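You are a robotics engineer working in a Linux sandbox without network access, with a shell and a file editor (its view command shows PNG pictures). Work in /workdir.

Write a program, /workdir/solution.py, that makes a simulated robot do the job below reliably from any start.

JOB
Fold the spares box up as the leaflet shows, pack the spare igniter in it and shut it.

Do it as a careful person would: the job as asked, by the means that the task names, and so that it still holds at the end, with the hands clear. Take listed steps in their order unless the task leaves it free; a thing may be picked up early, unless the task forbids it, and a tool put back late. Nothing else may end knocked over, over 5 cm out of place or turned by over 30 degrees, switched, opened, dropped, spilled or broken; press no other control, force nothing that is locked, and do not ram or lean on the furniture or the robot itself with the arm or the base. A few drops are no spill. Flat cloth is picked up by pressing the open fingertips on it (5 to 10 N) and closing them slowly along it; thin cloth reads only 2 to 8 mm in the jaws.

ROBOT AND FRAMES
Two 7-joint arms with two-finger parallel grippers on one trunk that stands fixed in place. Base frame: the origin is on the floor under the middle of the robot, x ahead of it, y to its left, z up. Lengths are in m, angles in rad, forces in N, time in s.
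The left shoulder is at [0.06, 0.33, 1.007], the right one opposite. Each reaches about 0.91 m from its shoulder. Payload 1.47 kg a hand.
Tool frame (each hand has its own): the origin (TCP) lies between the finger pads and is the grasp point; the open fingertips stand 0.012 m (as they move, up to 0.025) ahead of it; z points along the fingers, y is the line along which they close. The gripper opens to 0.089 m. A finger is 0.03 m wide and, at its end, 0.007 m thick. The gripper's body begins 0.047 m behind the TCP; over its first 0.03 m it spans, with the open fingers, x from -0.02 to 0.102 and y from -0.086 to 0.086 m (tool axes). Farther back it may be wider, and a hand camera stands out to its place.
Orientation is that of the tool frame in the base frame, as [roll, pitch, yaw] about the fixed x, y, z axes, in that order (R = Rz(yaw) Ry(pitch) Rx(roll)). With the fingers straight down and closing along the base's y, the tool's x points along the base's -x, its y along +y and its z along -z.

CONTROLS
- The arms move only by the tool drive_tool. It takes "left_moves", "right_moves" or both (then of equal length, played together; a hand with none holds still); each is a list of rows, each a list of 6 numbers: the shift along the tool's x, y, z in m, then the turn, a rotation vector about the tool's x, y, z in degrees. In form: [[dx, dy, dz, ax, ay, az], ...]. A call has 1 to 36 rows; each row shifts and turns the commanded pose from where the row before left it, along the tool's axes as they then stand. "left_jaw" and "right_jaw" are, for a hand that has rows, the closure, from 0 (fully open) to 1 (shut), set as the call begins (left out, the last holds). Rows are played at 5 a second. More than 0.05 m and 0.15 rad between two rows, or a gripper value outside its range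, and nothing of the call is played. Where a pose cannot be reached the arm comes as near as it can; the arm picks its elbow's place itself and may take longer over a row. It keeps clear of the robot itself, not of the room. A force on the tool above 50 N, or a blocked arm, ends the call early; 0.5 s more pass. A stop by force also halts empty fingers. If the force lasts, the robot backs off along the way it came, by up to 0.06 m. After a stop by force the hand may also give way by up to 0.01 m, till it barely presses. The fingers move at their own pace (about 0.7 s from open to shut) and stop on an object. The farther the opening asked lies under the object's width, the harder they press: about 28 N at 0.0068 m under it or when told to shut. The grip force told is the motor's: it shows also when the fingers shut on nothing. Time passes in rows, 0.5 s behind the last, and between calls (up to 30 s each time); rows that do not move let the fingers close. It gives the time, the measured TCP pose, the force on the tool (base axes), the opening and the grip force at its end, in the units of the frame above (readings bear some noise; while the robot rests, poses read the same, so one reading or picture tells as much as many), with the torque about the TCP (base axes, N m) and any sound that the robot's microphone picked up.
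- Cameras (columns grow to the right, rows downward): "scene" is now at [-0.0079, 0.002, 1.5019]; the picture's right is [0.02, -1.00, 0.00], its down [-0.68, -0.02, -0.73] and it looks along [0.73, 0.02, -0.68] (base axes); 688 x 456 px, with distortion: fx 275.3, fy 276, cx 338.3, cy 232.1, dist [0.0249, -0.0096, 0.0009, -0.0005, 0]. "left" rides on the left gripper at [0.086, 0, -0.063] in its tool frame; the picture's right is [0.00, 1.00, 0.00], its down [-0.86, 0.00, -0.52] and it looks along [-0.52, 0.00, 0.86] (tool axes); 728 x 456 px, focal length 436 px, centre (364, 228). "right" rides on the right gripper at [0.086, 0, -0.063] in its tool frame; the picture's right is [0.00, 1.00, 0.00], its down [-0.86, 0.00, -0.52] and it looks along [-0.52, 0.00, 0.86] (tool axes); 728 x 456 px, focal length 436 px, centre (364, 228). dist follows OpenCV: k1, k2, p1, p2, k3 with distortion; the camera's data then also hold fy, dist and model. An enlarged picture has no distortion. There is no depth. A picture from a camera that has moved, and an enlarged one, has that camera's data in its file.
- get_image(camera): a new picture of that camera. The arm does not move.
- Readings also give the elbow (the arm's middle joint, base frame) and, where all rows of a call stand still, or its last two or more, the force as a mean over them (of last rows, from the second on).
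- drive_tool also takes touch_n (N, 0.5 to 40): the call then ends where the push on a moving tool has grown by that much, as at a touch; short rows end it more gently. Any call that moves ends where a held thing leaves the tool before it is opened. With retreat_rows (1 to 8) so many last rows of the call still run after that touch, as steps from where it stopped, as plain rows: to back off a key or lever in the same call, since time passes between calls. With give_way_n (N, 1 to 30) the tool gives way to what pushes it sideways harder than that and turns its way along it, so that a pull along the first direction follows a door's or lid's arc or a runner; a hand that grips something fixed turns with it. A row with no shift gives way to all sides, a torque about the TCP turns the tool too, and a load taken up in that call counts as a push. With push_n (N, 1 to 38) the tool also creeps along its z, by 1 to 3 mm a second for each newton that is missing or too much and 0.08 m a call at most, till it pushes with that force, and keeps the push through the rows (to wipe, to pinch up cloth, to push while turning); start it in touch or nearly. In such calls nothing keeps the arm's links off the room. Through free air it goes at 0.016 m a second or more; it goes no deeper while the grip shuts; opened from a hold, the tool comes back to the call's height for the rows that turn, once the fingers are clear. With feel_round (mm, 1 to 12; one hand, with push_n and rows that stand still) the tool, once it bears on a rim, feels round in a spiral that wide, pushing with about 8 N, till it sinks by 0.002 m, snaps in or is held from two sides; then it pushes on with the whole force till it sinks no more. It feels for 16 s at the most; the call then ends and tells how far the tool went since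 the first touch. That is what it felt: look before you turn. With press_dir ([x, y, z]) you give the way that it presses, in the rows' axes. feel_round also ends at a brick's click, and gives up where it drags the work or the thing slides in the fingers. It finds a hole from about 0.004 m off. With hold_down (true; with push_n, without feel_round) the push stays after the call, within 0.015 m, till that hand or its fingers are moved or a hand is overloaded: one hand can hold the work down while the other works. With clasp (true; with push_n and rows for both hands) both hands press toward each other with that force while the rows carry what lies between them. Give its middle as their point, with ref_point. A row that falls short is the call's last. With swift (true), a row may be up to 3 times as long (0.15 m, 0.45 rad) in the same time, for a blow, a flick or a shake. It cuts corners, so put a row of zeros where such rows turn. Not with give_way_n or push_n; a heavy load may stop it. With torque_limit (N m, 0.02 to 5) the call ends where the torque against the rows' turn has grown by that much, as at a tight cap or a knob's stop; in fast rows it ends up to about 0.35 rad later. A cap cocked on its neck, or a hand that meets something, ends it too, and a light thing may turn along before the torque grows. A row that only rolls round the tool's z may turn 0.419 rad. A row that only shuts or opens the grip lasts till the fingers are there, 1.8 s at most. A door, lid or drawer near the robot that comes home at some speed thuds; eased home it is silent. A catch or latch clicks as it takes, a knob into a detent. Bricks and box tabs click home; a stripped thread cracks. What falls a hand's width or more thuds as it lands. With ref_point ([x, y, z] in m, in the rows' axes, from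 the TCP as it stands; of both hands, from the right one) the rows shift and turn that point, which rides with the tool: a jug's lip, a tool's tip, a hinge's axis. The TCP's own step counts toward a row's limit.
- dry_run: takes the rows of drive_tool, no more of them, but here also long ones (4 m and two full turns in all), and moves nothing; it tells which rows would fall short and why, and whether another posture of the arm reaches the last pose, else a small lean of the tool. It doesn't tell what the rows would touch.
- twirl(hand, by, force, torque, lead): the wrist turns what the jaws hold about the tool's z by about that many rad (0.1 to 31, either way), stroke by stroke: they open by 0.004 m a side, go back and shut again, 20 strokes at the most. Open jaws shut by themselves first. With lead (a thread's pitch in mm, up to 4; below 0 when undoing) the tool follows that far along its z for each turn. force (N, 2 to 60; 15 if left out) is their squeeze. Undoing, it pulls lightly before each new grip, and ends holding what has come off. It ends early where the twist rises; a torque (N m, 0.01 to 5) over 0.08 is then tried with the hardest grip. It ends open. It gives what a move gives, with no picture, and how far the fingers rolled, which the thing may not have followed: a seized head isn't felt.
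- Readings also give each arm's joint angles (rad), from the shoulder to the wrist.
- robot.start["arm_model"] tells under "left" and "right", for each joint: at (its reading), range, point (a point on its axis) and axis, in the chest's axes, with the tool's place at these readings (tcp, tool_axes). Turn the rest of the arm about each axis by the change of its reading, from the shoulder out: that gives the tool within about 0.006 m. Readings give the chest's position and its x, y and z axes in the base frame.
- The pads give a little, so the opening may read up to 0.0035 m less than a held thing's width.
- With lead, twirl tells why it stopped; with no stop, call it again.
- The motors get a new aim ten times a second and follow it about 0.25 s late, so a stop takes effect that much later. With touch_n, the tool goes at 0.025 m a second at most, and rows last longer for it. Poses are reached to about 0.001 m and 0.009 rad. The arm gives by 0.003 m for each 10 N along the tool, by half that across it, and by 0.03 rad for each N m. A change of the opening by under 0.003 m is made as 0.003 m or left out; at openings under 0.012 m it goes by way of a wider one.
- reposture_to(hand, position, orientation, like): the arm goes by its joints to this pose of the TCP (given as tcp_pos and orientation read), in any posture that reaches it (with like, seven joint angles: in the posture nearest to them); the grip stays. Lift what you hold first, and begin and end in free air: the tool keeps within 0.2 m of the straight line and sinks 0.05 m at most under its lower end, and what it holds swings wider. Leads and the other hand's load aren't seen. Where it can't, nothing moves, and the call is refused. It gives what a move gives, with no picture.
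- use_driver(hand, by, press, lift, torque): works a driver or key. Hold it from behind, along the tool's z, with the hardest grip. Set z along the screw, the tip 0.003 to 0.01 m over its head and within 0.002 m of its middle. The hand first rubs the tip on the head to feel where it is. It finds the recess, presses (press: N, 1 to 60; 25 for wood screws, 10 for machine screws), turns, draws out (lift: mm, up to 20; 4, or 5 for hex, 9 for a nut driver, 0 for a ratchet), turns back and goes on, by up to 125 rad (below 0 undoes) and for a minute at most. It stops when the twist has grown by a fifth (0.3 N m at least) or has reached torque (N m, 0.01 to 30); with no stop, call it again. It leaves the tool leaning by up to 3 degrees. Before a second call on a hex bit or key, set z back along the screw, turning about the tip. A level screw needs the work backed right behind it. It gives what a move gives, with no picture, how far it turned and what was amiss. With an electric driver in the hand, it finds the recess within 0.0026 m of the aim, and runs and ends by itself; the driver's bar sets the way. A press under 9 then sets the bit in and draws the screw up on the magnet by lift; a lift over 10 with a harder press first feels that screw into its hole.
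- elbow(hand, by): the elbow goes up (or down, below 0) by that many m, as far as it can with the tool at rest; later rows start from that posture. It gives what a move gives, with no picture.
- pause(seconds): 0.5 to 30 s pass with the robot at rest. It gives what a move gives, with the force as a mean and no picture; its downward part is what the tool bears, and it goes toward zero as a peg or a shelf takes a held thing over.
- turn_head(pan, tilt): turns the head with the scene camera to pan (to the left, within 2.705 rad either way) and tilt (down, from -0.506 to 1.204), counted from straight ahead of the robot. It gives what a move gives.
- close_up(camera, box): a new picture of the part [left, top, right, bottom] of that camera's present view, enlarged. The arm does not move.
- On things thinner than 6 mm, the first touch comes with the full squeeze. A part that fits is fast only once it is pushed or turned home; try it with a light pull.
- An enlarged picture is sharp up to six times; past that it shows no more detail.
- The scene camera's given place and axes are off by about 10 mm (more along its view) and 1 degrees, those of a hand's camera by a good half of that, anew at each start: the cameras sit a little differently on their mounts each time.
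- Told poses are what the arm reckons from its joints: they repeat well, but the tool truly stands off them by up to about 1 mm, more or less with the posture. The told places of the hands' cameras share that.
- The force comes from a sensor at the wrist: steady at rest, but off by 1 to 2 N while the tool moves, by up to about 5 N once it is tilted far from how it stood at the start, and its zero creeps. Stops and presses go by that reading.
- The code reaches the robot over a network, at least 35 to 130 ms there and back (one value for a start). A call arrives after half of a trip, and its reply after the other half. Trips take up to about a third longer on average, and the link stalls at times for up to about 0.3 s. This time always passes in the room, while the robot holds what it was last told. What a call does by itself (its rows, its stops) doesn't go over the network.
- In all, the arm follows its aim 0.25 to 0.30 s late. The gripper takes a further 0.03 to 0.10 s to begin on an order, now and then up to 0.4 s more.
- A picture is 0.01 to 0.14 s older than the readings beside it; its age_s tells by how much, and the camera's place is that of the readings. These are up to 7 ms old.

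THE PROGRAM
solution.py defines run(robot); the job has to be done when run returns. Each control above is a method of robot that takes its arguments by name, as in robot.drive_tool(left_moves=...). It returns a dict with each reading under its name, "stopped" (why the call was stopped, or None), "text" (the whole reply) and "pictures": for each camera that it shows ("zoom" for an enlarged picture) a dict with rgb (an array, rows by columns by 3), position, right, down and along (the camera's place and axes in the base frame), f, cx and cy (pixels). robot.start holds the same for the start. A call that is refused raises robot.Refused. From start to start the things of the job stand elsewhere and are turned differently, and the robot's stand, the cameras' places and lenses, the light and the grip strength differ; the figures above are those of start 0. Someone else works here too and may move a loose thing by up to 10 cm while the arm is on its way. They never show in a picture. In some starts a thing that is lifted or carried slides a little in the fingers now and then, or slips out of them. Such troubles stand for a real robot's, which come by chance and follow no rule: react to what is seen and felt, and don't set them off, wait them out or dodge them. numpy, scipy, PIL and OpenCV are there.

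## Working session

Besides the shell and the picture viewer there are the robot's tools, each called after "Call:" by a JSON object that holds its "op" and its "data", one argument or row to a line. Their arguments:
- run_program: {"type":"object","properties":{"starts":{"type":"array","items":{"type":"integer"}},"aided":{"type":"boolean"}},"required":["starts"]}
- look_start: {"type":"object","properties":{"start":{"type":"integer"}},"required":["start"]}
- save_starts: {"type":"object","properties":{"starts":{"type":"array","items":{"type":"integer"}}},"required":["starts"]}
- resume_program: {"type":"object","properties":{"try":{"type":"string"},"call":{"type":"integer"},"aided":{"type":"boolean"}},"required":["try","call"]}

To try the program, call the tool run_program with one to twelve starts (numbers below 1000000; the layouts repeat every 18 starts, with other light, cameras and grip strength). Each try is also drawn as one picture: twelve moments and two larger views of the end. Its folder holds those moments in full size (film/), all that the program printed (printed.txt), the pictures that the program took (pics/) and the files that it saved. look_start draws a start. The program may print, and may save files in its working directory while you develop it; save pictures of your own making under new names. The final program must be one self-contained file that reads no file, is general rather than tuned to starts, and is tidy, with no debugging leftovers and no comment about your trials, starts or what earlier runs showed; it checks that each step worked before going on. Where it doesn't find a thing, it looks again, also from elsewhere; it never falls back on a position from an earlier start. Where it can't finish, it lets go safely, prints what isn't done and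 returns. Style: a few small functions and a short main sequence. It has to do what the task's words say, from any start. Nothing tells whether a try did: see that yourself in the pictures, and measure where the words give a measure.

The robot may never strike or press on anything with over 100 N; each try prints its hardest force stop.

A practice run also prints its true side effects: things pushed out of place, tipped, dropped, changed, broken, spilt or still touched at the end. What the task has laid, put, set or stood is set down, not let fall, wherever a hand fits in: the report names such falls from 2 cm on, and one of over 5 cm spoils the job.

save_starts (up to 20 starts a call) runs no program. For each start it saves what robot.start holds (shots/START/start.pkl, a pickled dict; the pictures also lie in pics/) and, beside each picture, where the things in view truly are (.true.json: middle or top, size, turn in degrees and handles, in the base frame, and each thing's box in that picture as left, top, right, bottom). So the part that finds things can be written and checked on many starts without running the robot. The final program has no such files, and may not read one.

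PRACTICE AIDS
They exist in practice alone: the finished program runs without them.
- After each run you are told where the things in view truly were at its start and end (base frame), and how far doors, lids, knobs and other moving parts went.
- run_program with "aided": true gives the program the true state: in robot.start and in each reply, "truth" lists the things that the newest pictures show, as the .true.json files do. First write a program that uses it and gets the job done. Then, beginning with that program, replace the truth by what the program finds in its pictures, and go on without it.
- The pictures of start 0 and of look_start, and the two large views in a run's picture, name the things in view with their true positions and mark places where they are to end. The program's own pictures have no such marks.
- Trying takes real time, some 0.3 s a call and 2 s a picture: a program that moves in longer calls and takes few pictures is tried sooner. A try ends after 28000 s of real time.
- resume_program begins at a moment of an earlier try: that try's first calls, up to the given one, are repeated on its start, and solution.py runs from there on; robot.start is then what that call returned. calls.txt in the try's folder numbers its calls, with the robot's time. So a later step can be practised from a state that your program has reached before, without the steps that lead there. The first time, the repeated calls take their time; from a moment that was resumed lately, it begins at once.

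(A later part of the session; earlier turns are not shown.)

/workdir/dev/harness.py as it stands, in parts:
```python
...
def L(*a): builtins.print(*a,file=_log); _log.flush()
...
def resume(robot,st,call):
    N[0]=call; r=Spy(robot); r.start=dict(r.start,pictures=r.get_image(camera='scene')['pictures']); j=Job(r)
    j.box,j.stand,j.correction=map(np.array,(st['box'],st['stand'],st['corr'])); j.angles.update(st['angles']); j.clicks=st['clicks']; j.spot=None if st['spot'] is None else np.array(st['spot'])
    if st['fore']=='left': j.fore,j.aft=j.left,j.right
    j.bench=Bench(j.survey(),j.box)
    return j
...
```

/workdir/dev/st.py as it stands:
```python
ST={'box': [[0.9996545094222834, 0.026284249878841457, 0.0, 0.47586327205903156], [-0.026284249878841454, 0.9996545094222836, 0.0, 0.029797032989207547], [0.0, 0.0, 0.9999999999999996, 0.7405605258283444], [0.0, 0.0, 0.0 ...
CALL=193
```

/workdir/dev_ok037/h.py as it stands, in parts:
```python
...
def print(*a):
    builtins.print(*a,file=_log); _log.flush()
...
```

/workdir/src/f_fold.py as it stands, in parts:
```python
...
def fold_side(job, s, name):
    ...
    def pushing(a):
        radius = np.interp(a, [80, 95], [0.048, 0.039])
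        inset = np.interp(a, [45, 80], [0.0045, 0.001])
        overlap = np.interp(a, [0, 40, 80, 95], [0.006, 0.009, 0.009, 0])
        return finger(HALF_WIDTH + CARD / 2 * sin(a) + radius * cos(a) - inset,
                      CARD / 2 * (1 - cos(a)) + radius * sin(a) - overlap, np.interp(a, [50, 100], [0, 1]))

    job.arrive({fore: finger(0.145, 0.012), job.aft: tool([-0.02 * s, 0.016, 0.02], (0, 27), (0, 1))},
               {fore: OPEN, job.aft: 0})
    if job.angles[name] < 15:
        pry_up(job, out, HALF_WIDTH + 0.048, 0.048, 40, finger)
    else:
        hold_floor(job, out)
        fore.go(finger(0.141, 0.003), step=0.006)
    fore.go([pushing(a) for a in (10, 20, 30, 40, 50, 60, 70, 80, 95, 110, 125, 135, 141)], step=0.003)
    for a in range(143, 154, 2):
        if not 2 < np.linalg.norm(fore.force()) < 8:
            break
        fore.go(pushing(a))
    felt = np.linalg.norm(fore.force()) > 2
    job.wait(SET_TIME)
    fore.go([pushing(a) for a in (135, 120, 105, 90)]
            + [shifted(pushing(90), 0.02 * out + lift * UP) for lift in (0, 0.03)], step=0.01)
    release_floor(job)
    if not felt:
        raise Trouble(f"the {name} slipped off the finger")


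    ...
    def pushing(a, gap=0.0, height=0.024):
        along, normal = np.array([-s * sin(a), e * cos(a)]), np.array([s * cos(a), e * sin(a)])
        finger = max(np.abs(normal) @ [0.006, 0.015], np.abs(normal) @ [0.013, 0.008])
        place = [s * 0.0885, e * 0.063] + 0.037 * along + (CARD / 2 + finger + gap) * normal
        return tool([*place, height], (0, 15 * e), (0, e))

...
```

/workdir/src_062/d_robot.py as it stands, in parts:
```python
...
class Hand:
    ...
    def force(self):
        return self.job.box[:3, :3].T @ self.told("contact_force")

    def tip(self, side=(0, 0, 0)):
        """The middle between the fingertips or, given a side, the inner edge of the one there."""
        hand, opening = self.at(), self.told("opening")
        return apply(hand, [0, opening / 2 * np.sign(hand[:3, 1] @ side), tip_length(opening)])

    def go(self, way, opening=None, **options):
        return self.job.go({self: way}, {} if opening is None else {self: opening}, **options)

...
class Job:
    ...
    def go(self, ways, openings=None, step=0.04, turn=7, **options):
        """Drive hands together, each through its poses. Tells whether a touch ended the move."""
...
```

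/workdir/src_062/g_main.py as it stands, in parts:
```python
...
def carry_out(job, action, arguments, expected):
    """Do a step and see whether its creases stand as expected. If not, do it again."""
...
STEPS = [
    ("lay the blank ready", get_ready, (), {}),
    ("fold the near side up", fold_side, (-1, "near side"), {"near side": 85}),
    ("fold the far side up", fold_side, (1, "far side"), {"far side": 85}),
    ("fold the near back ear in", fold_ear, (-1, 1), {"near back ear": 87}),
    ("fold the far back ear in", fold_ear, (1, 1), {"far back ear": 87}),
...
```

```bash
cd /workdir; for s in 2018 2019 2017 2008; do echo "#### $s"; awk '/== fold_ear\(1, -1\)/{f=1} f{print} /squeeze_front/{if(f)exit}' runs/072_start$s/log.txt | cut -d'|' -f1 | cut -c1-150 | head -34; done
```

```text
#### 2018
== fold_ear(1, -1) call 224 t 494 err [-0.7  1.1 -0.8] 0.4 [376.3  30.1 740. ] q
    . 225 arrive:639 F [ 0.6 -0.1  0.1] A [-0.2 -0.8 -0.7] o 88.8 0.0  
   fit q 0.98 
   look 226 err [-0.7  0.9 -0.8] 0.3 off [-2.7 -0.1] -0.7
    . 227 lower:624 F [0.5 0.  0.2] A [-0.7 -0.8 -0.6] o 88.8 0.0  
    . 228 shift<touch:487 F [0.5 0.3 0.7] A [-0.7 -0.6 -0.7] o 88.8 0.0  
    . 229 shift<touch:487 F [0.4 0.  0.6] A [-0.6 -0.5 -0.1] o 88.8 0.0  
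    . 230 shift<bear:496 F [0.5 0.1 0.4] A [-3.4  3.1 14. ] o 88.8 0.0  
    . 231 shift<bear:496 F [0.5 0.3 0.3] A [-4.1  2.6 22.6] o 88.8 0.0  
    . 232 shift<bear:496 F [0.5 0.1 0.3] A [-2.6  2.4 22. ] o 88.8 0.0  
    . 233 shift<bear:496 F [0.5 0.2 0.4] A [-1.6  2.5 24.2] o 88.8 0.0  
    . 234 pry_up:950 F [0.4 0.1 0.4] A [-1.9  2.6 24.4] o 88.8 0.0  
    . 235 shift<feel_edge:932 F [ 0.5 -1.5  3.1] A [-1.6  2.2 24. ] o 88.8 0.0  
    . 236 shift<feel_edge:932 F [ 0.3 -1.1  3.1] A [-1.4  2.2 23.7] o 88.8 0.0  
    . 237 shift<feel_edge:932 F [ 0.7 -6.   4. ] A [-1.6  2.3 23.7] o 89.3 0.0  
    . 238 shift<feel_edge:932 F [ 1.  -7.7  2.5] A [-1.7  2.5 23.9] o 89.3 0.0  
    . 239 shift<feel_edge:932 F [  0.6 -11.    3.2] A [-1.6  2.7 23.9] o 89.3 0.0  
    . 240 pry_up:953 F [0.8 0.3 0.4] A [-2.2  4.7 25.3] o 88.8 0.0 WT=2 IW=18 
    . 241 pry_up:954 F [0.6 0.4 0.4] A [-1.6  3.9 24.6] o 88.8 0.0  
    . 242 raise_front:1038 F [ 1.  -2.6  3. ] A [-1.6  3.4 24.3] o 88.8 0.0 FW=50 WT=16 IW=44 
    . 243 raise_front:1038 F [ 1.6 -2.   2. ] A [-1.7  3.4 24.3] o 88.8 0.0 FW=57 
    . 244 raise_front:1039 F [0.6 0.2 0. ] A [-1.5  3.3 24. ] o 88.8 0.0 FW=25 WT=5 IW=22 
    . 245 bend_front_over:1066 F [0.3 0.4 0.4] A [-2.1  4.2 25. ] o 88.8 0.0  
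    . 246 bend_front_over:1067 F [0.7 0.5 0.4] A [-1.6  3.2 23.8] o 47.2 0.0  
    . 247 bend_front_over:1068 F [ 0.7 -1.2  0.6] A [-1.8  3.1 24.4] o 46.7 0.0 FW=71 WT=10 IW=32 
    . 248 bend_front_over:1072 F [ 0.3 -2.5  5. ] A [-1.5  2.7 23.8] o 34.7 0.0 rfe=103 lfe=99 FW=91 WT=16 IW=39 
    . 249 bend_front_over:1074 F [-5.5 -8.5 25.4] A [-1.   2.6 23. ] o 36.8 0.0 rfe=111 lfe=104 WT=48 IW=45 
    . 250 bend_front_over:1075 F [0.3 1.3 5.1] A [-1.4  2.1 23.7] o 52.0 0.0 rfe=94 lfe=94 LS=85 WT=56 IW=56 
    . 251 roll_front:1083 F [1.1 1.1 4.9] A [-1.4  2.5 23.7] o 53.6 0.0 rfe=91 lfe=91 RS=86 FW=88 WT=62 IW=65 
    . 252 grip<roll_front:1084 F [-1.1 -6.5 10.7] A [-1.2  2.6 23.6] o 39.7 0.0 rfe=93 lfe=93 LS=87 FW=91 IW=86 
    . 253 roll_front:1085 F [ 1.1 -2.3  5.7] A [-1.3  2.4 23.7] o 37.6 0.0 WT=64 IW=90 
    . 254 grip<roll_front:1086 F [-0.3 -6.6  7.5] A [-1.2  2.6 23.5] o 28.0 0.0 RS=88 IW=96 
    . 255 roll_front:1087 F [ 1.7 -1.4  2.9] A [-1.3  2.4 23.6] o 27.2 0.0 rfe=90 lfe=90 FW=89 
    . 256 grip<squeeze_front:1045 F [  0.4 -15.5   8.9] A [-1.3  3.4 23.9] o 9.1 0.0 IW=116 
#### 2019
== fold_ear(1, -1) call 225 t 502 err [-1.8 -0.5  0.1] -0.8 [422.2 -29.5 740.9] q
    . 226 arrive:639 F [-0.3 -0.1  0.7] A [ 0.2 -0.6  0.7] o 88.4 0.0  
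   fit q 0.98 
   look 227 err [-1.9 -0.5  0.1] -0.8 off [-6.  -1.4] 2.3
    . 228 lower:624 F [-0.7 -0.3  0.6] A [-0.  -0.3  0.6] o 88.4 0.0  
    . 229 shift<touch:487 F [-0.8  0.   1.1] A [ 0.3 -0.4  0.9] o 88.8 0.0  
    . 230 shift<touch:487 F [-0.7 -0.3  0.9] A [ 0.2 -0.6  1.6] o 88.4 0.0  
    . 231 shift<bear:496 F [-0.4 -0.1  0.5] A [-3.3  2.6 12.4] o 88.4 0.0  
    . 232 shift<bear:496 F [-0.5 -0.1  0.7] A [-3.8  2.7 21.5] o 88.4 0.0  
    . 233 shift<bear:496 F [-0.6 -0.2  0.6] A [-3.3  2.9 23.4] o 88.4 0.0  
    . 234 shift<bear:496 F [-0.6 -0.2  0.5] A [-0.6  2.  19.8] o 88.4 0.0  
    . 235 shift<bear:496 F [-0.5 -0.2  0.6] A [-2.4  2.5 24.6] o 88.4 0.0  
    . 236 shift<bear:496 F [-0.6 -0.2  0.6] A [ 0.2  1.9 21.6] o 88.4 0.0  
    . 237 pry_up:950 F [-0.5 -0.3  0.7] A [ 0.2  1.7 21.5] o 88.4 0.0  
    . 238 shift<feel_edge:932 F [-0.7 -0.4  1.6] A [ 0.1  2.  21.4] o 88.8 0.0  
    . 239 shift<feel_edge:932 F [-0.8 -1.3  2.5] A [ 0.2  1.7 21.5] o 88.8 0.0  
    . 240 shift<feel_edge:932 F [-1.1 -3.9  3.9] A [ 0.2  1.7 21.4] o 88.8 0.0  
    . 241 shift<feel_edge:932 F [-1.7 -6.8  5. ] A [ 0.2  1.8 21.4] o 89.2 0.0  
    . 242 shift<feel_edge:932 F [-2.  -8.3  4. ] A [-0.   1.8 21.2] o 89.2 0.0  
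    . 243 shift<feel_edge:932 F [ -1.2 -11.4   4.3] A [-0.   1.9 21.4] o 89.2 0.0  
    . 244 pry_up:953 F [-0.5 -0.2  0.4] A [-0.6  3.6 22.4] o 88.4 0.0 WT=4 IW=11 
    . 245 pry_up:954 F [-0.5  0.   0.6] A [-0.5  3.8 22.5] o 88.4 0.0  
    . 246 raise_front:1038 F [-0.7 -2.5  2.4] A [-0.4  3.4 22.1] o 88.8 0.0 FW=56 WT=18 IW=29 
    . 247 raise_front:1038 F [-0.2 -2.   2. ] A [-0.2  3.3 22.1] o 88.8 0.0 FW=66 WT=16 IW=26 
    . 248 raise_front:1039 F [-0.3 -0.2  0.3] A [-0.3  3.3 22.2] o 88.4 0.0 FW=30 WT=8 IW=14 
    . 249 bend_front_over:1066 F [0.3 0.1 0.7] A [-0.5  3.9 22.5] o 88.4 0.0  
    . 250 bend_front_over:1067 F [-0.3 -0.1  0.9] A [-0.2  3.  21.9] o 47.3 0.0  
    . 251 bend_front_over:1068 F [-0.4 -1.1  0.7] A [ 0.1  3.  22. ] o 47.3 0.0 FW=74 WT=13 IW=21 
    . 252 bend_front_over:1072 F [-1.2 -3.3  7.6] A [ 0.2  2.3 21.4] o 35.9 0.0 rfe=101 lfe=104 FW=92 WT=22 IW=28 
  !!POSTURE 252 bend_front_over:1072 fore [-0.9  1.   1.2  2.4 -0.5  0.3  0.5]
    . 253 bend_front_over:1074 F [-2.3 -7.2 20.8] A [ 0.4  2.5 21.6] o 36.7 0.0 lfe=106 WT=55 IW=34 
    . 254 bend_front_over:1075 F [-0.8  0.1  5.1] A [ 0.3  2.2 21.1] o 51.2 0.0 rfe=95 lfe=95 WT=53 IW=61 
    . 255 roll_front:1083 F [-0.2  1.5  4.8] A [ 0.2  2.1 21.4] o 52.5 0.0 rfe=93 lfe=93 RS=86 FW=90 IW=78 
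    . 256 grip<roll_front:1084 F [-0.2 -1.   3.6] A [ 0.1  2.6 21.8] o 36.3 0.0 IW=87 
#### 2017
== fold_ear(1, -1) call 239 t 492 err [-0.5  1.5 -0.6] -0.5 [429.5  29.5 740.2] q
    . 240 arrive:639 F [-0.1 -0.5  0.8] A [-0.2 -0.3  0.1] o 88.8 0.0  
  !!POSTURE 240 arrive:639 aft [-1.5  0.8  1.6  2.6 -0.3  0.5  0.4]
   fit q 0.97 
   look 241 err [-0.3  1.3 -0.6] -0.7 off [-0.6 -0. ] -0.3
    . 242 lower:624 F [ 0.  -0.5  0.3] A [-0.3 -0.1 -0.1] o 88.8 0.0  
    . 243 shift<touch:487 F [ 0.  -0.6  0.7] A [-0.3 -0.3 -0.4] o 88.8 0.0  
    . 244 shift<touch:487 F [-0.2 -0.7  0.8] A [-0.4 -0.2  0.9] o 88.8 0.0  
    . 245 shift<bear:496 F [-0.2 -0.4  0.5] A [-2.1  1.9 12.8] o 88.8 0.0  
    . 246 shift<bear:496 F [-0.1 -0.6  0.4] A [-4.3  4.1 23.2] o 88.8 0.0  
    . 247 shift<bear:496 F [-0.2 -0.4  0.4] A [-2.9  3.7 22.6] o 88.8 0.0 LS=83 
    . 248 shift<bear:496 F [-0.2 -0.5  0.5] A [-0.8  1.2 21.1] o 88.8 0.0  
    . 249 pry_up:950 F [ 0.4 -1.6  2.2] A [-0.7  1.2 21. ] o 88.8 0.0  
    . 250 shift<feel_edge:932 F [ 0. -2.  3.] A [-1.   1.2 21.3] o 88.8 0.0  
    . 251 shift<feel_edge:932 F [ 0.1 -2.3  2.9] A [-0.8  1.5 21.2] o 88.8 0.0  
    . 252 shift<feel_edge:932 F [ 0.6 -5.3  1.8] A [-0.8  1.5 21.2] o 88.8 0.0  
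    . 253 shift<feel_edge:932 F [-0.1 -8.   4.6] A [-0.8  1.2 21.1] o 89.2 0.0  
    . 254 shift<feel_edge:932 F [  0.1 -10.8   3.8] A [-0.7  1.6 21.1] o 89.2 0.0  
    . 255 pry_up:953 F [-1.5 -6.   4.4] A [-1.5  3.9 22. ] o 89.2 0.0 WT=49 IW=16 
    . 256 pry_up:954 F [-0.1 -0.6  0.2] A [-1.1  3.7 22. ] o 88.8 0.0 WT=20 IW=2 
    . 257 raise_front:1038 F [-1.5 -3.   2. ] A [-1.   3.4 21.7] o 88.8 0.0 FW=44 WT=51 IW=13 
    . 258 raise_front:1038 F [ 0.4 -2.7  1.7] A [-1.3  3.5 21.8] o 88.8 0.0 FW=52 
    . 259 raise_front:1039 F [ 0.  -0.4  0.2] A [-1.   3.3 21.8] o 88.8 0.0 FW=23 WT=26 IW=4 
    . 260 bend_front_over:1066 F [ 0.  -0.7  0.5] A [-1.3  4.  22.3] o 88.8 0.0  
    . 261 bend_front_over:1067 F [-0.1 -0.5  0.4] A [-0.9  2.8 21.3] o 47.3 0.0  
    . 262 bend_front_over:1068 F [-0.1 -2.1  0.8] A [-1.   2.9 21.6] o 46.8 0.0 FW=64 WT=41 IW=9 
    . 263 bend_front_over:1072 F [ 0.3 -2.   2.9] A [-0.9  2.5 21.5] o 34.0 0.0 rfe=94 lfe=95 FW=91 WT=45 
    . 264 bend_front_over:1074 F [ 0.2 -0.6  6. ] A [-1.   2.5 21.6] o 34.9 0.0 rfe=90 lfe=90 RS=90 LS=90 FW=87 WT=96 IW=13 
    . 265 bend_front_over:1075 F [0.4 1.5 2.9] A [-0.5  2.2 20.7] o 50.4 0.0 FW=90 
    . 266 roll_front:1083 F [0.4 0.3 4.9] A [-0.8  2.3 21.3] o 50.4 0.0 WT=98 IW=30 
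    . 267 grip<roll_front:1084 F [0.8 0.2 4.1] A [-0.7  2.3 21.3] o 36.7 0.0 IW=38 
  !!STOP 268 roll_front:1085 stopped in row 3 (right hand): the held thing left the tool; the commanded pose is now the measured one
    . 268 roll_front:1085 F [ 0.  -0.8  1.6] A [-0.6  0.7  3.1] o 36.3 0.0 IW=45 
    . 269 roll_front:1085 F [0.5 0.5 2.1] A [-2.6  4.3 25.2] o 35.7 0.0 IW=50 
#### 2008
== fold_ear(1, -1) call 207 t 447 err [-0.5  2.1 -0.6] 0.0 [424.5  -8.9 740.2] q
    . 208 arrive:639 F [-0.1 -0.5 -0.3] A [-0.3  0.1  0.3] o 88.7 0.0  
   fit q 0.98 
   look 209 err [-0.7  2.3 -0.6] 0.1 off [-5.7 -1.3] -1.1
    . 210 lower:624 F [ 0.   0.  -0.1] A [-0.4  0.1  0.6] o 88.7 0.0  
    . 211 shift<touch:487 F [-0.7 -0.4  1.5] A [-0.5  0.2  0.6] o 88.7 0.0  
    . 212 shift<touch:487 F [-0.3 -0.2  0.6] A [-0.2  0.2  0.8] o 88.7 0.0  
    . 213 shift<bear:496 F [-0.2 -0.2  0.4] A [-3.9  2.5 13.4] o 88.7 0.0  
    . 214 shift<bear:496 F [-0.2 -0.3  0.2] A [-3.9  3.5 21.9] o 88.7 0.0  
    . 215 shift<bear:496 F [-0.2 -0.1  0.2] A [-2.4  3.4 21.4] o 88.7 0.0  
    . 216 shift<bear:496 F [-0.2 -0.4  0.3] A [-3.2  4.  24. ] o 88.7 0.0  
    . 217 shift<bear:496 F [-0.2 -0.3  0.3] A [-0.1  1.4 19.8] o 88.7 0.0  
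    . 218 shift<bear:496 F [-0.2 -0.2  0.3] A [-1.9  2.7 25.3] o 88.7 0.0  
    . 219 shift<bear:496 F [-0.2 -0.2  0.3] A [ 0.6  1.7 21.8] o 88.7 0.0  
    . 220 pry_up:950 F [0.2 0.1 0.2] A [ 0.9  1.3 21.2] o 88.7 0.0  
    . 221 shift<feel_edge:932 F [-0.1 -1.7  2.5] A [ 0.6  1.6 21.7] o 88.7 0.0  
    . 222 shift<feel_edge:932 F [ 0.  -1.5  3. ] A [ 0.6  1.7 21.8] o 88.7 0.0  
    . 223 shift<feel_edge:932 F [ 0.2 -1.   2.9] A [ 0.5  1.6 21.8] o 88.7 0.0  
    . 224 shift<feel_edge:932 F [-0.  -3.9  3.7] A [ 0.6  1.6 21.8] o 88.7 0.0  
    . 225 shift<feel_edge:932 F [-1.3 -8.1  5.5] A [ 1.1  1.2 20.9] o 89.3 0.0  
    . 226 shift<feel_edge:932 F [-0.5 -9.3  3.7] A [ 0.6  1.8 21.7] o 89.3 0.0  
    . 227 pry_up:953 F [-0.3 -4.5  2.4] A [-0.2  3.8 22.8] o 88.7 0.0 WT=49 IW=14 
    . 228 pry_up:954 F [0.3 0.  0.6] A [-0.3  3.7 22.8] o 88.7 0.0 WT=20 IW=0 
    . 229 raise_front:1038 F [ 1.6 -2.1  1.5] A [-0.2  3.6 22.6] o 88.7 0.0 FW=47 WT=50 IW=10 
    . 230 raise_front:1038 F [ 1.  -2.1  1. ] A [-0.2  3.6 22.6] o 88.7 0.0 FW=55 
    . 231 raise_front:1039 F [0.1 0.5 0.4] A [-0.1  3.6 22.4] o 88.7 0.0 FW=24 WT=25 IW=1 
    . 232 bend_front_over:1066 F [0.2 0.  0.2] A [-0.3  3.3 22.9] o 88.7 0.0  
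    . 233 bend_front_over:1067 F [0.3 0.2 0. ] A [-0.1  3.2 22.5] o 47.6 0.0  
    . 234 bend_front_over:1068 F [-0.2 -1.6  0.4] A [-0.3  3.2 22.6] o 47.6 0.0 FW=68 WT=39 IW=6 
    . 235 bend_front_over:1072 F [ 0.1 -2.6  3.3] A [-0.3  2.8 22.7] o 33.9 0.0 rfe=97 lfe=97 LS=83 FW=91 WT=47 
  !!POSTURE 235 bend_front_over:1072 fore [-1.   1.   1.2  2.5 -0.6  0.2  0.6]
    . 236 bend_front_over:1074 F [-1.2 -2.7 15.1] A [ 0.2  2.7 21.9] o 35.7 0.0 LS=85 WT=62 IW=36 
    . 237 bend_front_over:1075 F [ 0.  -0.2  3.6] A [ 0.2  2.2 22.3] o 51.3 0.0 rfe=95 lfe=95 RS=86 WT=64 IW=52 
    . 238 roll_front:1083 F [0.4 0.8 3.4] A [-0.2  3.  22.4] o 51.6 0.0 rfe=93 lfe=93 RS=88 LS=88 WT=79 IW=54 
```

```bash
cd /workdir; python3 - <<'E'
import glob,re
for d in sorted(glob.glob('runs/0[4-7]*')):
    try: L=open(d+'/log.txt').read().split('\n')
    except: continue
    out=[]
    for i,l in enumerate(L):
        if 'pry_up' in l and re.search('WT=|IW=',l) :
            m=re.search(r'F \[(.*?)\] A .*? o \S+ \S+ (.*)\|',l)
            if m:
                prev=re.search(r'F \[(.*?)\]',L[i-1])
                out.append((re.sub(' +',' ',prev[1]) if prev and not out else '')+' -> '+re.sub(' +',' ',m[1])+' '+m[2])
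    if out: print(d[5:],out[:2])
E
```

```text
041_start11 ['-1. -9.9 3.7 -> -0.9 -4.8 4.4 WT=44 IW=23 ', ' -> 0.2 0.3 0.1 WT=18 IW=8 ']
041_start12 ['-0.7 -9.3 3.5 ->  1.2 -5.2 3.6 WT=48 IW=15 ', ' ->  0.4 -0.5 0.3 WT=19 IW=-1 ']
045_start10 [' -1.4 -11. 3.3 -> -1.1 -5.2 3.7 WT=48 IW=17 ', ' -> -0. -0.3 -0.1 WT=20 IW=3 ']
045_start2 [' 0. -10.1 3.1 ->  0. -4.4 3.5 WT=44 IW=22 ', ' -> -0.2 0.1 0.9 WT=18 IW=7 ']
045_start4 ['-0.4 -9.9 3.8 ->  0.5 -0.1 0.3 WT=18 ']
045_start7 [' -1.4 -10. 2.8 -> -0.5 -4.5 2.5 WT=50 IW=15 ', ' ->  0. 0.2 -0.4 WT=22 IW=0 ']
046_start0 ['-1. -9.9 3.8 ->  0.4 -5.4 4.1 WT=48 IW=16 ', ' -> 0. 0.1 0.3 WT=20 IW=3 ']
046_start1 ['-0. -9.8 3.2 ->  0.7 -4.7 2.9 WT=48 IW=15 ', ' ->  0.7 -0. -0.2 WT=20 IW=2 ']
046_start13 ['-1.3 -9.9 3.1 -> -1.2 -5.6 4.5 WT=50 IW=15 ', ' ->  0. -0.2 -0.1 WT=21 IW=0 ']
046_start3 [' 0. -10.5 4.1 ->  0.1 -5.6 4.4 WT=49 IW=16 ', ' -> -0.2 0.2 0.2 WT=21 IW=3 ']
046_start5 [' 0.5 -10.3 4.5 ->  0.4 -5.7 3.2 WT=48 IW=15 ', ' ->  0.9 -0.4 -0.1 WT=20 IW=0 ']
046_start6 ['-0.9 -9.8 3.7 -> -0.7 -5.9 3.9 WT=49 IW=16 ', ' ->  0. -0.2 -0.3 WT=21 IW=3 ']
047_start11 ['-2.4 -9.4 4.3 ->  0.8 -3.9 3.3 WT=50 IW=15 ', ' ->  0.1 0.8 -0.2 WT=21 IW=0 ']
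047_start14 [' -2.1 -10. 4.7 -> -0.5 -4.9 3.5 WT=50 IW=16 ', ' -> -0.4 -0.1 0.1 WT=21 IW=3 ']
047_start15 [' 0.4 -9.9 4.1 -> -0. -4.8 3.8 WT=50 IW=15 ', ' -> -0. 0.2 0.4 WT=22 IW=0 ']
047_start16 ['-0.6 -9.3 3.1 -> -1. -5.3 3.8 WT=50 IW=15 ', ' ->  0.2 0.8 -0.4 WT=22 IW=3 ']
047_start17 ['-1.6 -9.5 3.2 -> -0.5 -5.3 3.  WT=49 IW=15 ', ' -> -0.8 -0.9 -0.4 WT=21 IW=2 ']
047_start9 ['-2.1 -9.4 5.  -> -1.2 -4.8 3.9 WT=49 IW=16 ', ' -> -0.3 0.6 -0.1 WT=20 IW=2 ']
050_start21 ['-0.6 -9.1 2.8 -> -1. -5. 3.6 WT=49 IW=16 ', ' ->  0.1 -0.1 0.3 WT=21 IW=3 ']
050_start26 [' -1.4 -10.1 4.2 -> -1. -5.3 3.4 WT=50 IW=16 ', ' -> -0.3 -0.2 0.1 WT=21 IW=2 ']
050_start28 [' -0.3 -11.3 3.1 -> -0.6 -5.9 4.4 WT=49 IW=16 ', ' ->  0.8 -0.2 -0.3 WT=20 IW=2 ']
050_start29 [' -1.5 -10. 4.5 -> -0.7 -5.1 3.6 WT=49 IW=16 ', ' ->  0.1 -0.3 0.1 WT=21 IW=3 ']
050_start30 ['-0.5 -9.8 3.3 ->  0.2 -4.5 2.7 WT=47 IW=15 ', ' ->  0.8 -0.2 0.3 WT=19 IW=2 ']
050_start35 ['-0. -9.3 3.2 ->  0.1 0.1 -0.1 WT=17 ']
051_start26 ['-1. -9.2 3.3 -> -0.8 -4.7 2.6 WT=48 IW=14 ', ' -> -0.4 -0.1 0.  WT=20 IW=-1 ']
056_start21 [' -1. -11.4 3.9 -> -1.1 -5.4 4.3 WT=50 IW=17 ', ' ->  0.4 -0. 0.7 WT=21 IW=4 ']
062_start2009 [' -1.6 -10.4 4.6 -> -1.5 -5.1 4.1 WT=50 IW=17 ', ' -> -0.4 0. 0.4 WT=21 IW=3 ']
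062_start2038 ['-2.5 -9.5 3.5 -> -0.6 -0.1 -0.3 WT=18 ']
062_start2045 ['-1.3 -9.6 3.9 ->  0.6 -0.1 0.7 WT=16 ']
062_start2049 [' -0.2 -11.3 3.9 -> -0.1 0.1 -0.4 WT=15 IW=4 ']
065_start2045 [' -1.5 -11.2 4.2 ->  0.5 -0. 0.4 WT=17 IW=-2 ']
070_start2004 ['-1.4 -9.6 3.3 ->  0.3 -5.1 4.3 WT=52 IW=15 ', ' ->  0.1 0.5 -0.1 WT=22 IW=0 ']
070_start2006 ['-0. -9.7 5.  -> -1.5 -5.3 4.3 WT=49 IW=16 ', ' ->  0.2 0.3 -0.1 WT=21 IW=3 ']
070_start2007 ['-0.8 -9.3 3.2 -> -0.4 -5.7 4.5 WT=50 IW=16 ', ' ->  0.1 -0.1 0.2 WT=21 IW=2 ']
070_start2008 [' -0.5 -10.1 3.9 -> -1.4 -5.3 4.5 WT=51 IW=15 ', ' -> -0.1 -0.2 0.  WT=22 IW=2 ']
070_start2022 ['-1.5 -9.1 3.9 ->  0.7 -5. 3.5 WT=49 IW=16 ', ' -> 0.2 0. 0.2 WT=20 IW=2 ']
070_start2027 [' -0.6 -10.4 4.5 ->  0.2 -5.2 4.2 WT=47 IW=19 ', ' -> -0.9 0.1 0.1 WT=19 IW=5 ']
070_start2034 ['-0.8 -9.4 4.2 -> -0. -5.1 3.3 WT=48 IW=16 ', ' ->  0.5 0. -0.2 WT=20 IW=2 ']
070_start2045 ['-1. -9.2 4.2 ->  0.7 -0.2 0.7 WT=18 ']
071_start2006 [' -0.3 -10.9 3.7 ->  0. -4.7 3.3 WT=49 IW=17 ', ' ->  0.2 0.5 -0.1 WT=21 IW=4 ']
072_start2007 [' -1.9 -10. 3.6 ->  0.4 -5. 3.5 WT=50 IW=16 ', ' -> -0. -0.1 0.3 WT=21 IW=2 ']
072_start2008 ['-0.5 -9.3 3.7 -> -0.3 -4.5 2.4 WT=49 IW=14 ', ' -> 0.3 0. 0.6 WT=20 IW=0 ']
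072_start2016 ['-0.7 -9.5 2.8 -> -0.5 -5.2 3.6 WT=50 IW=16 ', ' ->  0.1 -0.1 -0.2 WT=21 IW=3 ']
072_start2017 [' 0.1 -10.8 3.8 -> -1.5 -6. 4.4 WT=49 IW=16 ', ' -> -0.1 -0.6 0.2 WT=20 IW=2 ']
072_start2018 [' 0.6 -11. 3.2 -> 0.8 0.3 0.4 WT=2 IW=18 ']
072_start2019 [' -1.2 -11.4 4.3 -> -0.5 -0.2 0.4 WT=4 IW=11 ']
072_start2034 ['-0.2 -9.1 3.2 ->  0.2 -4.7 3.  WT=48 IW=16 ', ' ->  0.4 0.4 -0.3 WT=19 IW=2 ']
072_start2045 [' -1.2 -10.8 4.6 -> 1.1 0.4 0.6 WT=18 ']
```

```bash
cd /workdir; for s in 2018 2017 2019 ; do echo "#### $s"; awk '/== move_to_stand/{f=1} f{print} /== fold_ear\(1, -1\)/{if(f)exit}' runs/072_start$s/log.txt | cut -d'|' -f1 | grep -E 'RS=|LS=|==|fe=' | cut -c1-140 | head -44; done
```

```text
#### 2018
== move_to_stand call 113 t 215 err [-0.6  1.3 -0.8] 0.5 [382.4  30.3 740. ] q
== get_ready() call 115 t 216 err [-0.6  1.2 -0.8] 0.5 [382.4  30.2 740. ] q
    . 135 pry_up:953 F [-0.   0.3  0.3] A [-0.8  0.5  1.9] o 88.8 0.0 LS=2 
    . 136 pry_up:953 F [-11.4  -3.7   5. ] A [ 4.5 -0.8 20.4] o 89.3 0.0 LS=40 
    . 137 pry_up:954 F [0.1 0.2 0.6] A [ 4.1 -0.6 21. ] o 88.8 0.0 LS=16 
    . 138 fold_side:983 F [-3.1  1.5  1.2] A [ 4.1 -0.6 20.7] o 88.8 0.0 LS=108 
    . 139 fold_side:983 F [-6.   2.4  5.3] A [ 4.2 -0.7 20.8] o 89.3 0.0 lbe=-5 lfe=-5 LS=138 
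    . 140 wait<fold_side:989 F [-5.   2.   4.7] A [ 4.1 -1.1 20.7] o 88.8 0.0 lbe=-9 lfe=-9 
    . 141 fold_side:990 F [0.1 0.1 0.6] A [ 3.8 -0.6 21.4] o 88.8 0.0 lbe=-1 lfe=-1 LS=82 
== fold_side(-1, 'near side') call 144 t 283 err [-0.5  0.4  0.2] -0.2 [383.5  30.4 740. ] q
    . 160 pry_up:953 F [ 7.6 -1.9  3.2] A [-4.4 -0.8 23. ] o 89.3 0.0 RS=45 
    . 161 pry_up:954 F [ 0.3 -0.3  0.6] A [-4.3 -0.7 23.4] o 88.8 0.0 RS=18 
    . 162 fold_side:983 F [3.  2.  2.3] A [-4.3 -1.1 22.6] o 88.8 0.0 RS=113 
    . 163 fold_side:983 F [5.9 1.4 3.2] A [-4.3 -0.9 22.9] o 88.8 0.0 rbe=-3 rfe=-3 RS=136 
    . 164 fold_side:987 F [4.3 0.4 5.9] A [-4.2 -1.  22.6] o 88.8 0.0 rbe=-6 rfe=-6 RS=138 
    . 165 fold_side:987 F [4.1 0.2 6.5] A [-4.4 -0.7 22.9] o 88.8 0.0 rbe=-8 rfe=-8 
    . 166 fold_side:987 F [5.8 0.3 5.4] A [-4.4 -0.8 23. ] o 89.3 0.0 rbe=-10 rfe=-10 
    . 167 fold_side:987 F [ 4.9 -0.1  7.4] A [-4.4 -0.7 22.8] o 89.3 0.0 rbe=-12 rfe=-12 RS=141 
    . 168 wait<fold_side:989 F [ 4.5 -0.1  7.2] A [-4.2 -0.7 22.8] o 89.3 0.0 rbe=-14 rfe=-14 
    . 169 fold_side:990 F [ 0.1 -0.1  0.5] A [-4.6 -0.2 23.4] o 88.8 0.0 rbe=-1 rfe=-1 RS=84 
== fold_side(1, 'far side') call 172 t 347 err [-1.3  1.2  0.2] -0.1 [381.7  30.2 740. ] q
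    . 177 grip<fold_ear:1011 F [0.3 0.1 0.7] A [-0.7 -0.3 -0.7] o 2.9 0.0 LS=85 
    . 182 grip<fold_ear:1016 F [0.1 0.2 0.5] A [-0.8 -0.4 -0.7] o 30.7 0.0 LS=83 
== fold_ear(-1, 1) call 185 t 382 err [-1.3  1.  -0.8] -0.1 [380.7  30.  740. ] q
== fold_ear(1, 1) call 198 t 420 err [-1.1  1.4 -0.8] 0.2 [379.9  30.4 740. ] q
    . 203 grip<fold_ear:1011 F [0.2 0.1 0.4] A [-0.8 -0.5 -0.7] o 0.0 2.9 LS=85 
    . 205 fold_ear:1013 F [ 0.5 -0.1  0.2] A [-1.  -0.  -0.7] o 0.0 2.9 lfe=144 
    . 207 fold_ear:1015 F [0.2 0.2 0.2] A [-0.9 -0.6 -0.6] o 0.0 2.9 lfe=86 
    . 208 grip<fold_ear:1016 F [0.3 0.2 0.2] A [-0.7 -0.5 -0.6] o 0.0 30.7 LS=83 
== fold_ear(-1, -1) call 211 t 456 err [-1.   1.7 -0.8] 0.3 [378.   30.7 740. ] q
    . 218 fold_ear:1013 F [-0.2 -0.2  0.4] A [-0.4 -0.1 -0.8] o 0.0 2.9 rfe=146 
    . 220 fold_ear:1015 F [0.2 0.2 0.2] A [-0.6 -0.5 -0.8] o 0.0 2.9 rfe=87 
== fold_ear(1, -1) call 224 t 494 err [-0.7  1.1 -0.8] 0.4 [376.3  30.1 740. ] q
#### 2017
== move_to_stand call 129 t 224 err [-1.4  0.6 -0.6] -0.4 [434.6  29.6 740.2] q
== get_ready() call 131 t 225 err [-1.2  0.9 -0.6] -0.4 [434.8  29.9 740.2] q
    . 150 pry_up:953 F [-10.8  -3.    4.7] A [ 4.7 -0.9 19.4] o 89.2 0.0 LS=42 
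    . 151 pry_up:954 F [-0.1 -0.6  0.3] A [ 4.7 -0.8 20.3] o 88.8 0.0 LS=18 
    . 152 fold_side:983 F [-3.3  1.1  1. ] A [ 4.6 -1.1 19.4] o 88.8 0.0 LS=110 
    . 153 fold_side:983 F [-6.5 -0.2  5.3] A [ 4.5 -0.9 19.4] o 89.2 0.0 lbe=-6 lfe=-6 LS=138 
    . 154 wait<fold_side:989 F [-5.8 -0.3  4.2] A [ 4.4 -0.6 19.6] o 89.2 0.0 lbe=-11 lfe=-11 LS=140 
    . 155 fold_side:990 F [-0.1 -0.6  0.3] A [ 4.3 -0.8 19.8] o 88.8 0.0 lbe=-1 lfe=-1 LS=83 
== fold_side(-1, 'near side') call 158 t 287 err [-0.7  1.  -0.6] -0.4 [434.3  30.  740.2] q
    . 175 pry_up:953 F [ 7.4 -2.4  2.7] A [-5.1 -0.3 22.6] o 89.2 0.0 RS=44 
    . 176 pry_up:954 F [-0.2 -0.2  0.1] A [-4.4 -0.4 21.7] o 88.8 0.0 RS=17 
    . 177 fold_side:983 F [3.  0.6 1.4] A [-4.4 -0.3 22. ] o 88.8 0.0 RS=113 
    . 178 fold_side:983 F [4.4 0.3 4.3] A [-4.2 -0.5 21. ] o 88.8 0.0 rbe=-2 rfe=-2 RS=136 
    . 179 fold_side:987 F [4.7 0.3 4.7] A [-4.4 -0.4 21.6] o 89.2 0.0 rbe=-5 rfe=-5 
    . 180 fold_side:987 F [4.8 0.3 4.9] A [-4.4 -0.5 21.4] o 89.2 0.0 rbe=-7 rfe=-7 RS=138 
    . 181 fold_side:987 F [ 3.9 -0.2  6.8] A [-4.  -0.5 21.5] o 89.2 0.0 rbe=-10 rfe=-10 
    . 182 fold_side:987 F [ 3.8 -0.4  7.6] A [-4.2 -0.5 21.4] o 89.2 0.0 rbe=-12 rfe=-12 RS=140 
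    . 183 wait<fold_side:989 F [ 3.6 -0.2  7.2] A [-3.9 -0.6 21.4] o 89.2 0.0 rbe=-14 rfe=-14 
    . 184 fold_side:990 F [-0.  -0.5 -0.2] A [-4.1 -0.3 21.6] o 88.8 0.0 rbe=-1 rfe=-1 RS=84 
== fold_side(1, 'far side') call 187 t 350 err [-1.1  1.5  0.4] -0.7 [432.9  29.5 740.2] q
    . 192 grip<fold_ear:1011 F [ 0.1 -0.5  0.4] A [-0.2 -0.2 -0.1] o 2.7 0.0 LS=85 
    . 197 grip<fold_ear:1016 F [-0.  -0.5  0.5] A [-0.2 -0.3 -0.5] o 30.9 0.0 LS=83 
== fold_ear(-1, 1) call 200 t 385 err [-0.6  0.5  0.4] -1.0 [431.4  28.5 740.2] q
== fold_ear(1, 1) call 213 t 420 err [-0.3  0.5 -0.6] -0.1 [430.7  29.5 740.2] q
    . 218 grip<fold_ear:1011 F [ 0.2 -0.4  0.4] A [-0.4 -0.3 -0.1] o 0.0 2.7 LS=85 
    . 220 fold_ear:1013 F [ 0.3 -1.   0.3] A [-0.8 -0.3  0. ] o 0.0 2.7 lfe=144 
    . 222 fold_ear:1015 F [ 0.  -0.4  0. ] A [-0.5 -0.6 -0.1] o 0.0 2.7 lfe=86 
== fold_ear(-1, -1) call 226 t 456 err [-1.1  1.3 -0.6] -0.4 [429.9  29.3 740.2] q
    . 233 fold_ear:1013 F [-0.3 -1.   0.5] A [ 0.2 -0.3 -0.3] o 0.0 2.7 rfe=144 
    . 235 fold_ear:1015 F [-0.1 -0.6  0.2] A [-0.1 -0.4 -0.1] o 0.0 2.7 rfe=86 
== fold_ear(1, -1) call 239 t 492 err [-0.5  1.5 -0.6] -0.5 [429.5  29.5 740.2] q
#### 2019
== move_to_stand call 113 t 217 err [-1.  -0.8  0.1] -0.6 [429.  -30.8 740.9] q
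== get_ready() call 115 t 218 err [-0.9 -0.6  0.1] -0.6 [429.1 -30.6 740.9] q
    . 134 pry_up:953 F [-0.6 -0.2 -0.3] A [0.1 0.1 1.6] o 88.4 0.0 RS=2 
    . 135 pry_up:953 F [-8.6 -2.4  2.6] A [ 4.9 -0.4 20.9] o 89.2 0.0 RS=44 
    . 136 pry_up:954 F [-0.5  0.   0.1] A [ 4.8 -0.3 21.1] o 88.4 0.0 RS=19 
    . 137 fold_side:983 F [-3.3  1.3  0.7] A [ 4.8 -0.3 20.9] o 88.8 0.0 RS=110 
    . 138 fold_side:983 F [-5.7  0.8  5.1] A [ 4.8 -0.4 20.8] o 88.8 0.0 rbe=-6 rfe=-6 RS=138 
    . 139 fold_side:987 F [-6.1  0.3  6. ] A [ 4.7 -0.6 21. ] o 89.2 0.0 rbe=-10 rfe=-10 RS=140 
    . 140 wait<fold_side:989 F [-5.5  0.4  5.5] A [ 4.5 -0.5 20.9] o 88.8 0.0 rbe=-13 rfe=-13 
    . 141 fold_side:990 F [0.2 0.1 0.3] A [ 4.3  0.1 22. ] o 88.4 0.0 rbe=-1 rfe=-1 RS=84 
== fold_side(-1, 'near side') call 144 t 287 err [-1.8 -0.5  0.1] -0.5 [430.2 -31.5 740.9] q
    . 160 pry_up:953 F [ 7.6 -1.3  2.6] A [-5.6  0.1 23.3] o 89.2 0.0 LS=45 
    . 161 pry_up:954 F [-0.4  0.  -0.3] A [-5.4  0.1 23.1] o 88.4 0.0 LS=19 
    . 162 fold_side:983 F [2.7 0.3 1.6] A [-4.7 -0.4 22.3] o 88.8 0.0 LS=115 
    . 163 fold_side:983 F [3.6 0.9 3.9] A [-5.  -0.3 22.3] o 88.8 0.0 lbe=-2 lfe=-2 LS=136 
    . 164 fold_side:987 F [4.1 0.5 4.9] A [-4.9 -0.2 22.5] o 88.8 0.0 lbe=-4 lfe=-4 
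    . 165 fold_side:987 F [4.1 0.7 5.1] A [-4.6 -0.3 22.3] o 88.8 0.0 lbe=-7 lfe=-7 LS=138 
    . 166 fold_side:987 F [4.7 0.7 5.5] A [-4.5 -0.4 22.5] o 88.8 0.0 lbe=-9 lfe=-9 
    . 167 fold_side:987 F [4.8 0.5 5.9] A [-4.6 -0.2 22.2] o 88.8 0.0 lbe=-11 lfe=-11 LS=140 
    . 168 fold_side:987 F [ 3.4 -0.2  8. ] A [-4.5 -0.2 22.3] o 88.8 0.0 lbe=-14 lfe=-14 
    . 169 wait<fold_side:989 F [ 3.4 -0.1  7.5] A [-4.2 -0.3 22.2] o 88.8 0.0 lbe=-18 lfe=-18 LS=143 
    . 170 fold_side:990 F [-0.3 -0.5 -0.3] A [-4.1 -0.4 22. ] o 88.4 0.0 lbe=-7 lfe=-7 LS=85 
== fold_side(1, 'far side') call 173 t 353 err [-1.8 -0.1  0.1] -0.6 [429.2 -30.1 740.9] q
== fold_ear(-1, 1) call 186 t 389 err [-1.7  0.1  1.1] -0.0 [427.3 -30.9 740.9] q
== fold_ear(1, 1) call 199 t 426 err [-1.2  0.1  0.1] -0.0 [425.8 -29.9 740.9] q
    . 206 fold_ear:1013 F [ 0.1 -0.6  0.4] A [-0.3  0.   0.3] o 0.0 2.7 rfe=143 
    . 208 fold_ear:1015 F [-0.5  0.1  0.2] A [ 0.2 -0.3  0.6] o 0.0 2.7 rfe=86 
== fold_ear(-1, -1) call 212 t 463 err [-1.8 -0.3  0.1] -0.3 [423.2 -30.3 740.9] q
    . 219 fold_ear:1013 F [-0.9 -0.1  0.8] A [ 1.1 -0.4  0.4] o 0.0 2.7 lfe=146 
    . 221 fold_ear:1015 F [-0.4 -0.1  0.7] A [ 0.6 -0.6  0.4] o 0.0 2.7 lfe=87 
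== fold_ear(1, -1) call 225 t 502 err [-1.8 -0.5  0.1] -0.8 [422.2 -29.5 740.9] q
```

```bash
cd /workdir; cp -r src src_072; python3 - <<'E'
import re
s=open('src/f_fold.py').read()
s=s.replace('''    for a in range(143, 154, 2):
        if not 2 < np.linalg.norm(fore.force()) < 8:
            break
        fore.go(pushing(a))
''','''    for a in range(144, 172, 3):
        if not 2 < np.linalg.norm(fore.force()) < 16:
            break
        fore.go(pushing(a))
        L('      a', a, 'tip', fore.tip(out)*1000, 'true', [round(TR[k]['now'],1) for k in ('left side','right side')])
''')
open('src/f_fold.py','w').write(s)
E
dev/st.sh 072_start2018 115
cat > dev/x.py <<'E'
def run(robot):
    j=resume(robot,ST,CALL)
    for s_ in STEPS[1:3]: carry_out(j,*s_[1:])
E
dev/mk.sh dev dev/st.py dev/x.py
```

```text
(115, 'get_ready()')
1465 solution.py
```

Call:
{"op": "resume_program", "data": {
  "try": "072_start2018",
  "call": 115,
  "aided": true
}}

```text
start 2018: the program ran to its end; ended at 358 s after 73 calls; force stops 0; side effects: none; picture: runs/073_start2018/film.png
truly, at the start (base frame, m): spares box middle [0.428, -0.006, 0.741], turned -55.0 degrees; spare igniter middle [0.444, -0.241, 0.756], turned -78.0 degrees; spares box inside top [0.43, -0.005, 0.743], turned -55.0 degrees; spares box left lid wing middle [0.518, 0.178, 0.741], turned to 0.0 degrees (shut 90.0, open 0.0); spares box lid middle [0.573, 0.094, 0.741], turned to -0.0 degrees (shut 90.0, open 0.0); spares box left back ear middle [0.439, 0.136, 0.741], turned to 0.0 degrees (shut 90.0, open 0.0); spares box lid flap middle [0.639, 0.141, 0.741], turned to 0.0 degrees (shut 90.0, open 0.0); spares box back wall middle [0.503, 0.046, 0.741], turned to -0.0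 degrees (shut 90.0, open 0.0); leaflet middle [0.788, 0.102, 0.873], turned -93.0 degrees; spares box right lid wing middle [0.632, 0.014, 0.741], turned to 0.0 degrees (shut 90.0, open 0.0); spares box left side middle [0.365, 0.085, 0.741], turned to 0.0 degrees (shut 90.0, open 0.0); spares box right front ear middle [0.415, -0.15, 0.741], turned to -0.0 degrees (shut 90.0, open 0.0); spares box right back ear middle [0.565, -0.045, 0.741], turned to 0.0 degrees (shut 90.0, open 0.0); spares box right side middle [0.491, -0.097, 0.741], turned to 0.0 degrees (shut 90.0, open 0.0); spares box wall top middle [0.331, -0.073, 0.741], turned to -0.0 degrees (shut 90.0, open 0.0); spares box inner wall middle [0.309, -0.089, 0.741], turned to -0.0 degrees (shut 90.0, open 0.0)
truly, at the end (base frame, m): spares box middle [0.381, 0.029, 0.741], turned -2.0 degrees; spare igniter middle [0.44, -0.271, 0.756], turned -180.0 degrees; spares box inside top [0.381, 0.031, 0.743], turned -2.0 degrees; spares box right front ear middle [0.483, -0.059, 0.767], turned to -42.6 degrees (shut 90.0, open 0.0); spares box left back ear middle [0.28, 0.114, 0.767], turned to -44.6 degrees (shut 90.0, open 0.0); spares box back wall middle [0.383, 0.12, 0.741], turned to 0.0 degrees (shut 90.0, open 0.0); spares box right side middle [0.465, 0.027, 0.766], turned to 95.4 degrees (shut 90.0, open 0.0); spares box front wall middle [0.379, -0.062, 0.742], turned to 0.0 degrees (shut 90.0, open 0.0); spares box lid middle [0.386, 0.205, 0.742], turned to -0.0 degrees (shut 90.0, open 0.0); spares box wall top middle [0.378, -0.089, 0.742], turned to -0.1 degrees (shut 90.0, open 0.0); spares box inner wall middle [0.377, -0.116, 0.742], turned to 0.1 degrees (shut 90.0, open 0.0); spares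 box left side middle [0.297, 0.031, 0.766], turned to 95.9 degrees (shut 90.0, open 0.0); spares box right back ear middle [0.486, 0.109, 0.767], turned to -42.7 degrees (shut 90.0, open 0.0); spares box left lid wing middle [0.286, 0.211, 0.742], turned to 0.1 degrees (shut 90.0, open 0.0); spares box right lid wing middle [0.486, 0.205, 0.742], turned to 0.1 degrees (shut 90.0, open 0.0); spares box lid flap middle [0.388, 0.286, 0.742], turned to -0.0 degrees (shut 90.0, open 0.0)
truly, parts that move: spares box left lid wing turns from 90 (shut) to 0 (open) degrees: 0 at the start, 0 to 0.1 on the way, 0.1 at the end; spares box lid turns from 90 (shut) to 0 (open) degrees: -0 at the start, -0.1 to -0 on the way, -0 at the end; spares box left back ear turns from 90 (shut) to 0 (open) degrees: 0 at the start, -78.2 to 0.1 on the way, -44.6 at the end; spares box lid flap turns from 90 (shut) to 0 (open) degrees: 0 at the start, 0 to 0 on the way, -0 at the end; spares box back wall turns from 90 (shut) to 0 (open) degrees: -0 at the start, -0 to 0.1 on the way, 0 at the end; spares box right lid wing turns from 90 (shut) to 0 (open) degrees: 0 at the start, 0 to 0.1 on the way, 0.1 at the end; spares box left side turns from 90 (shut) to 0 (open) degrees: 0 at the start, 0 to 160.7 on the way, 95.9 at the end; spares box right front ear turns from 90 (shut) to 0 (open) degrees: -0 at the start, -75.1 to -0 on the way, -42.6 at the end
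```

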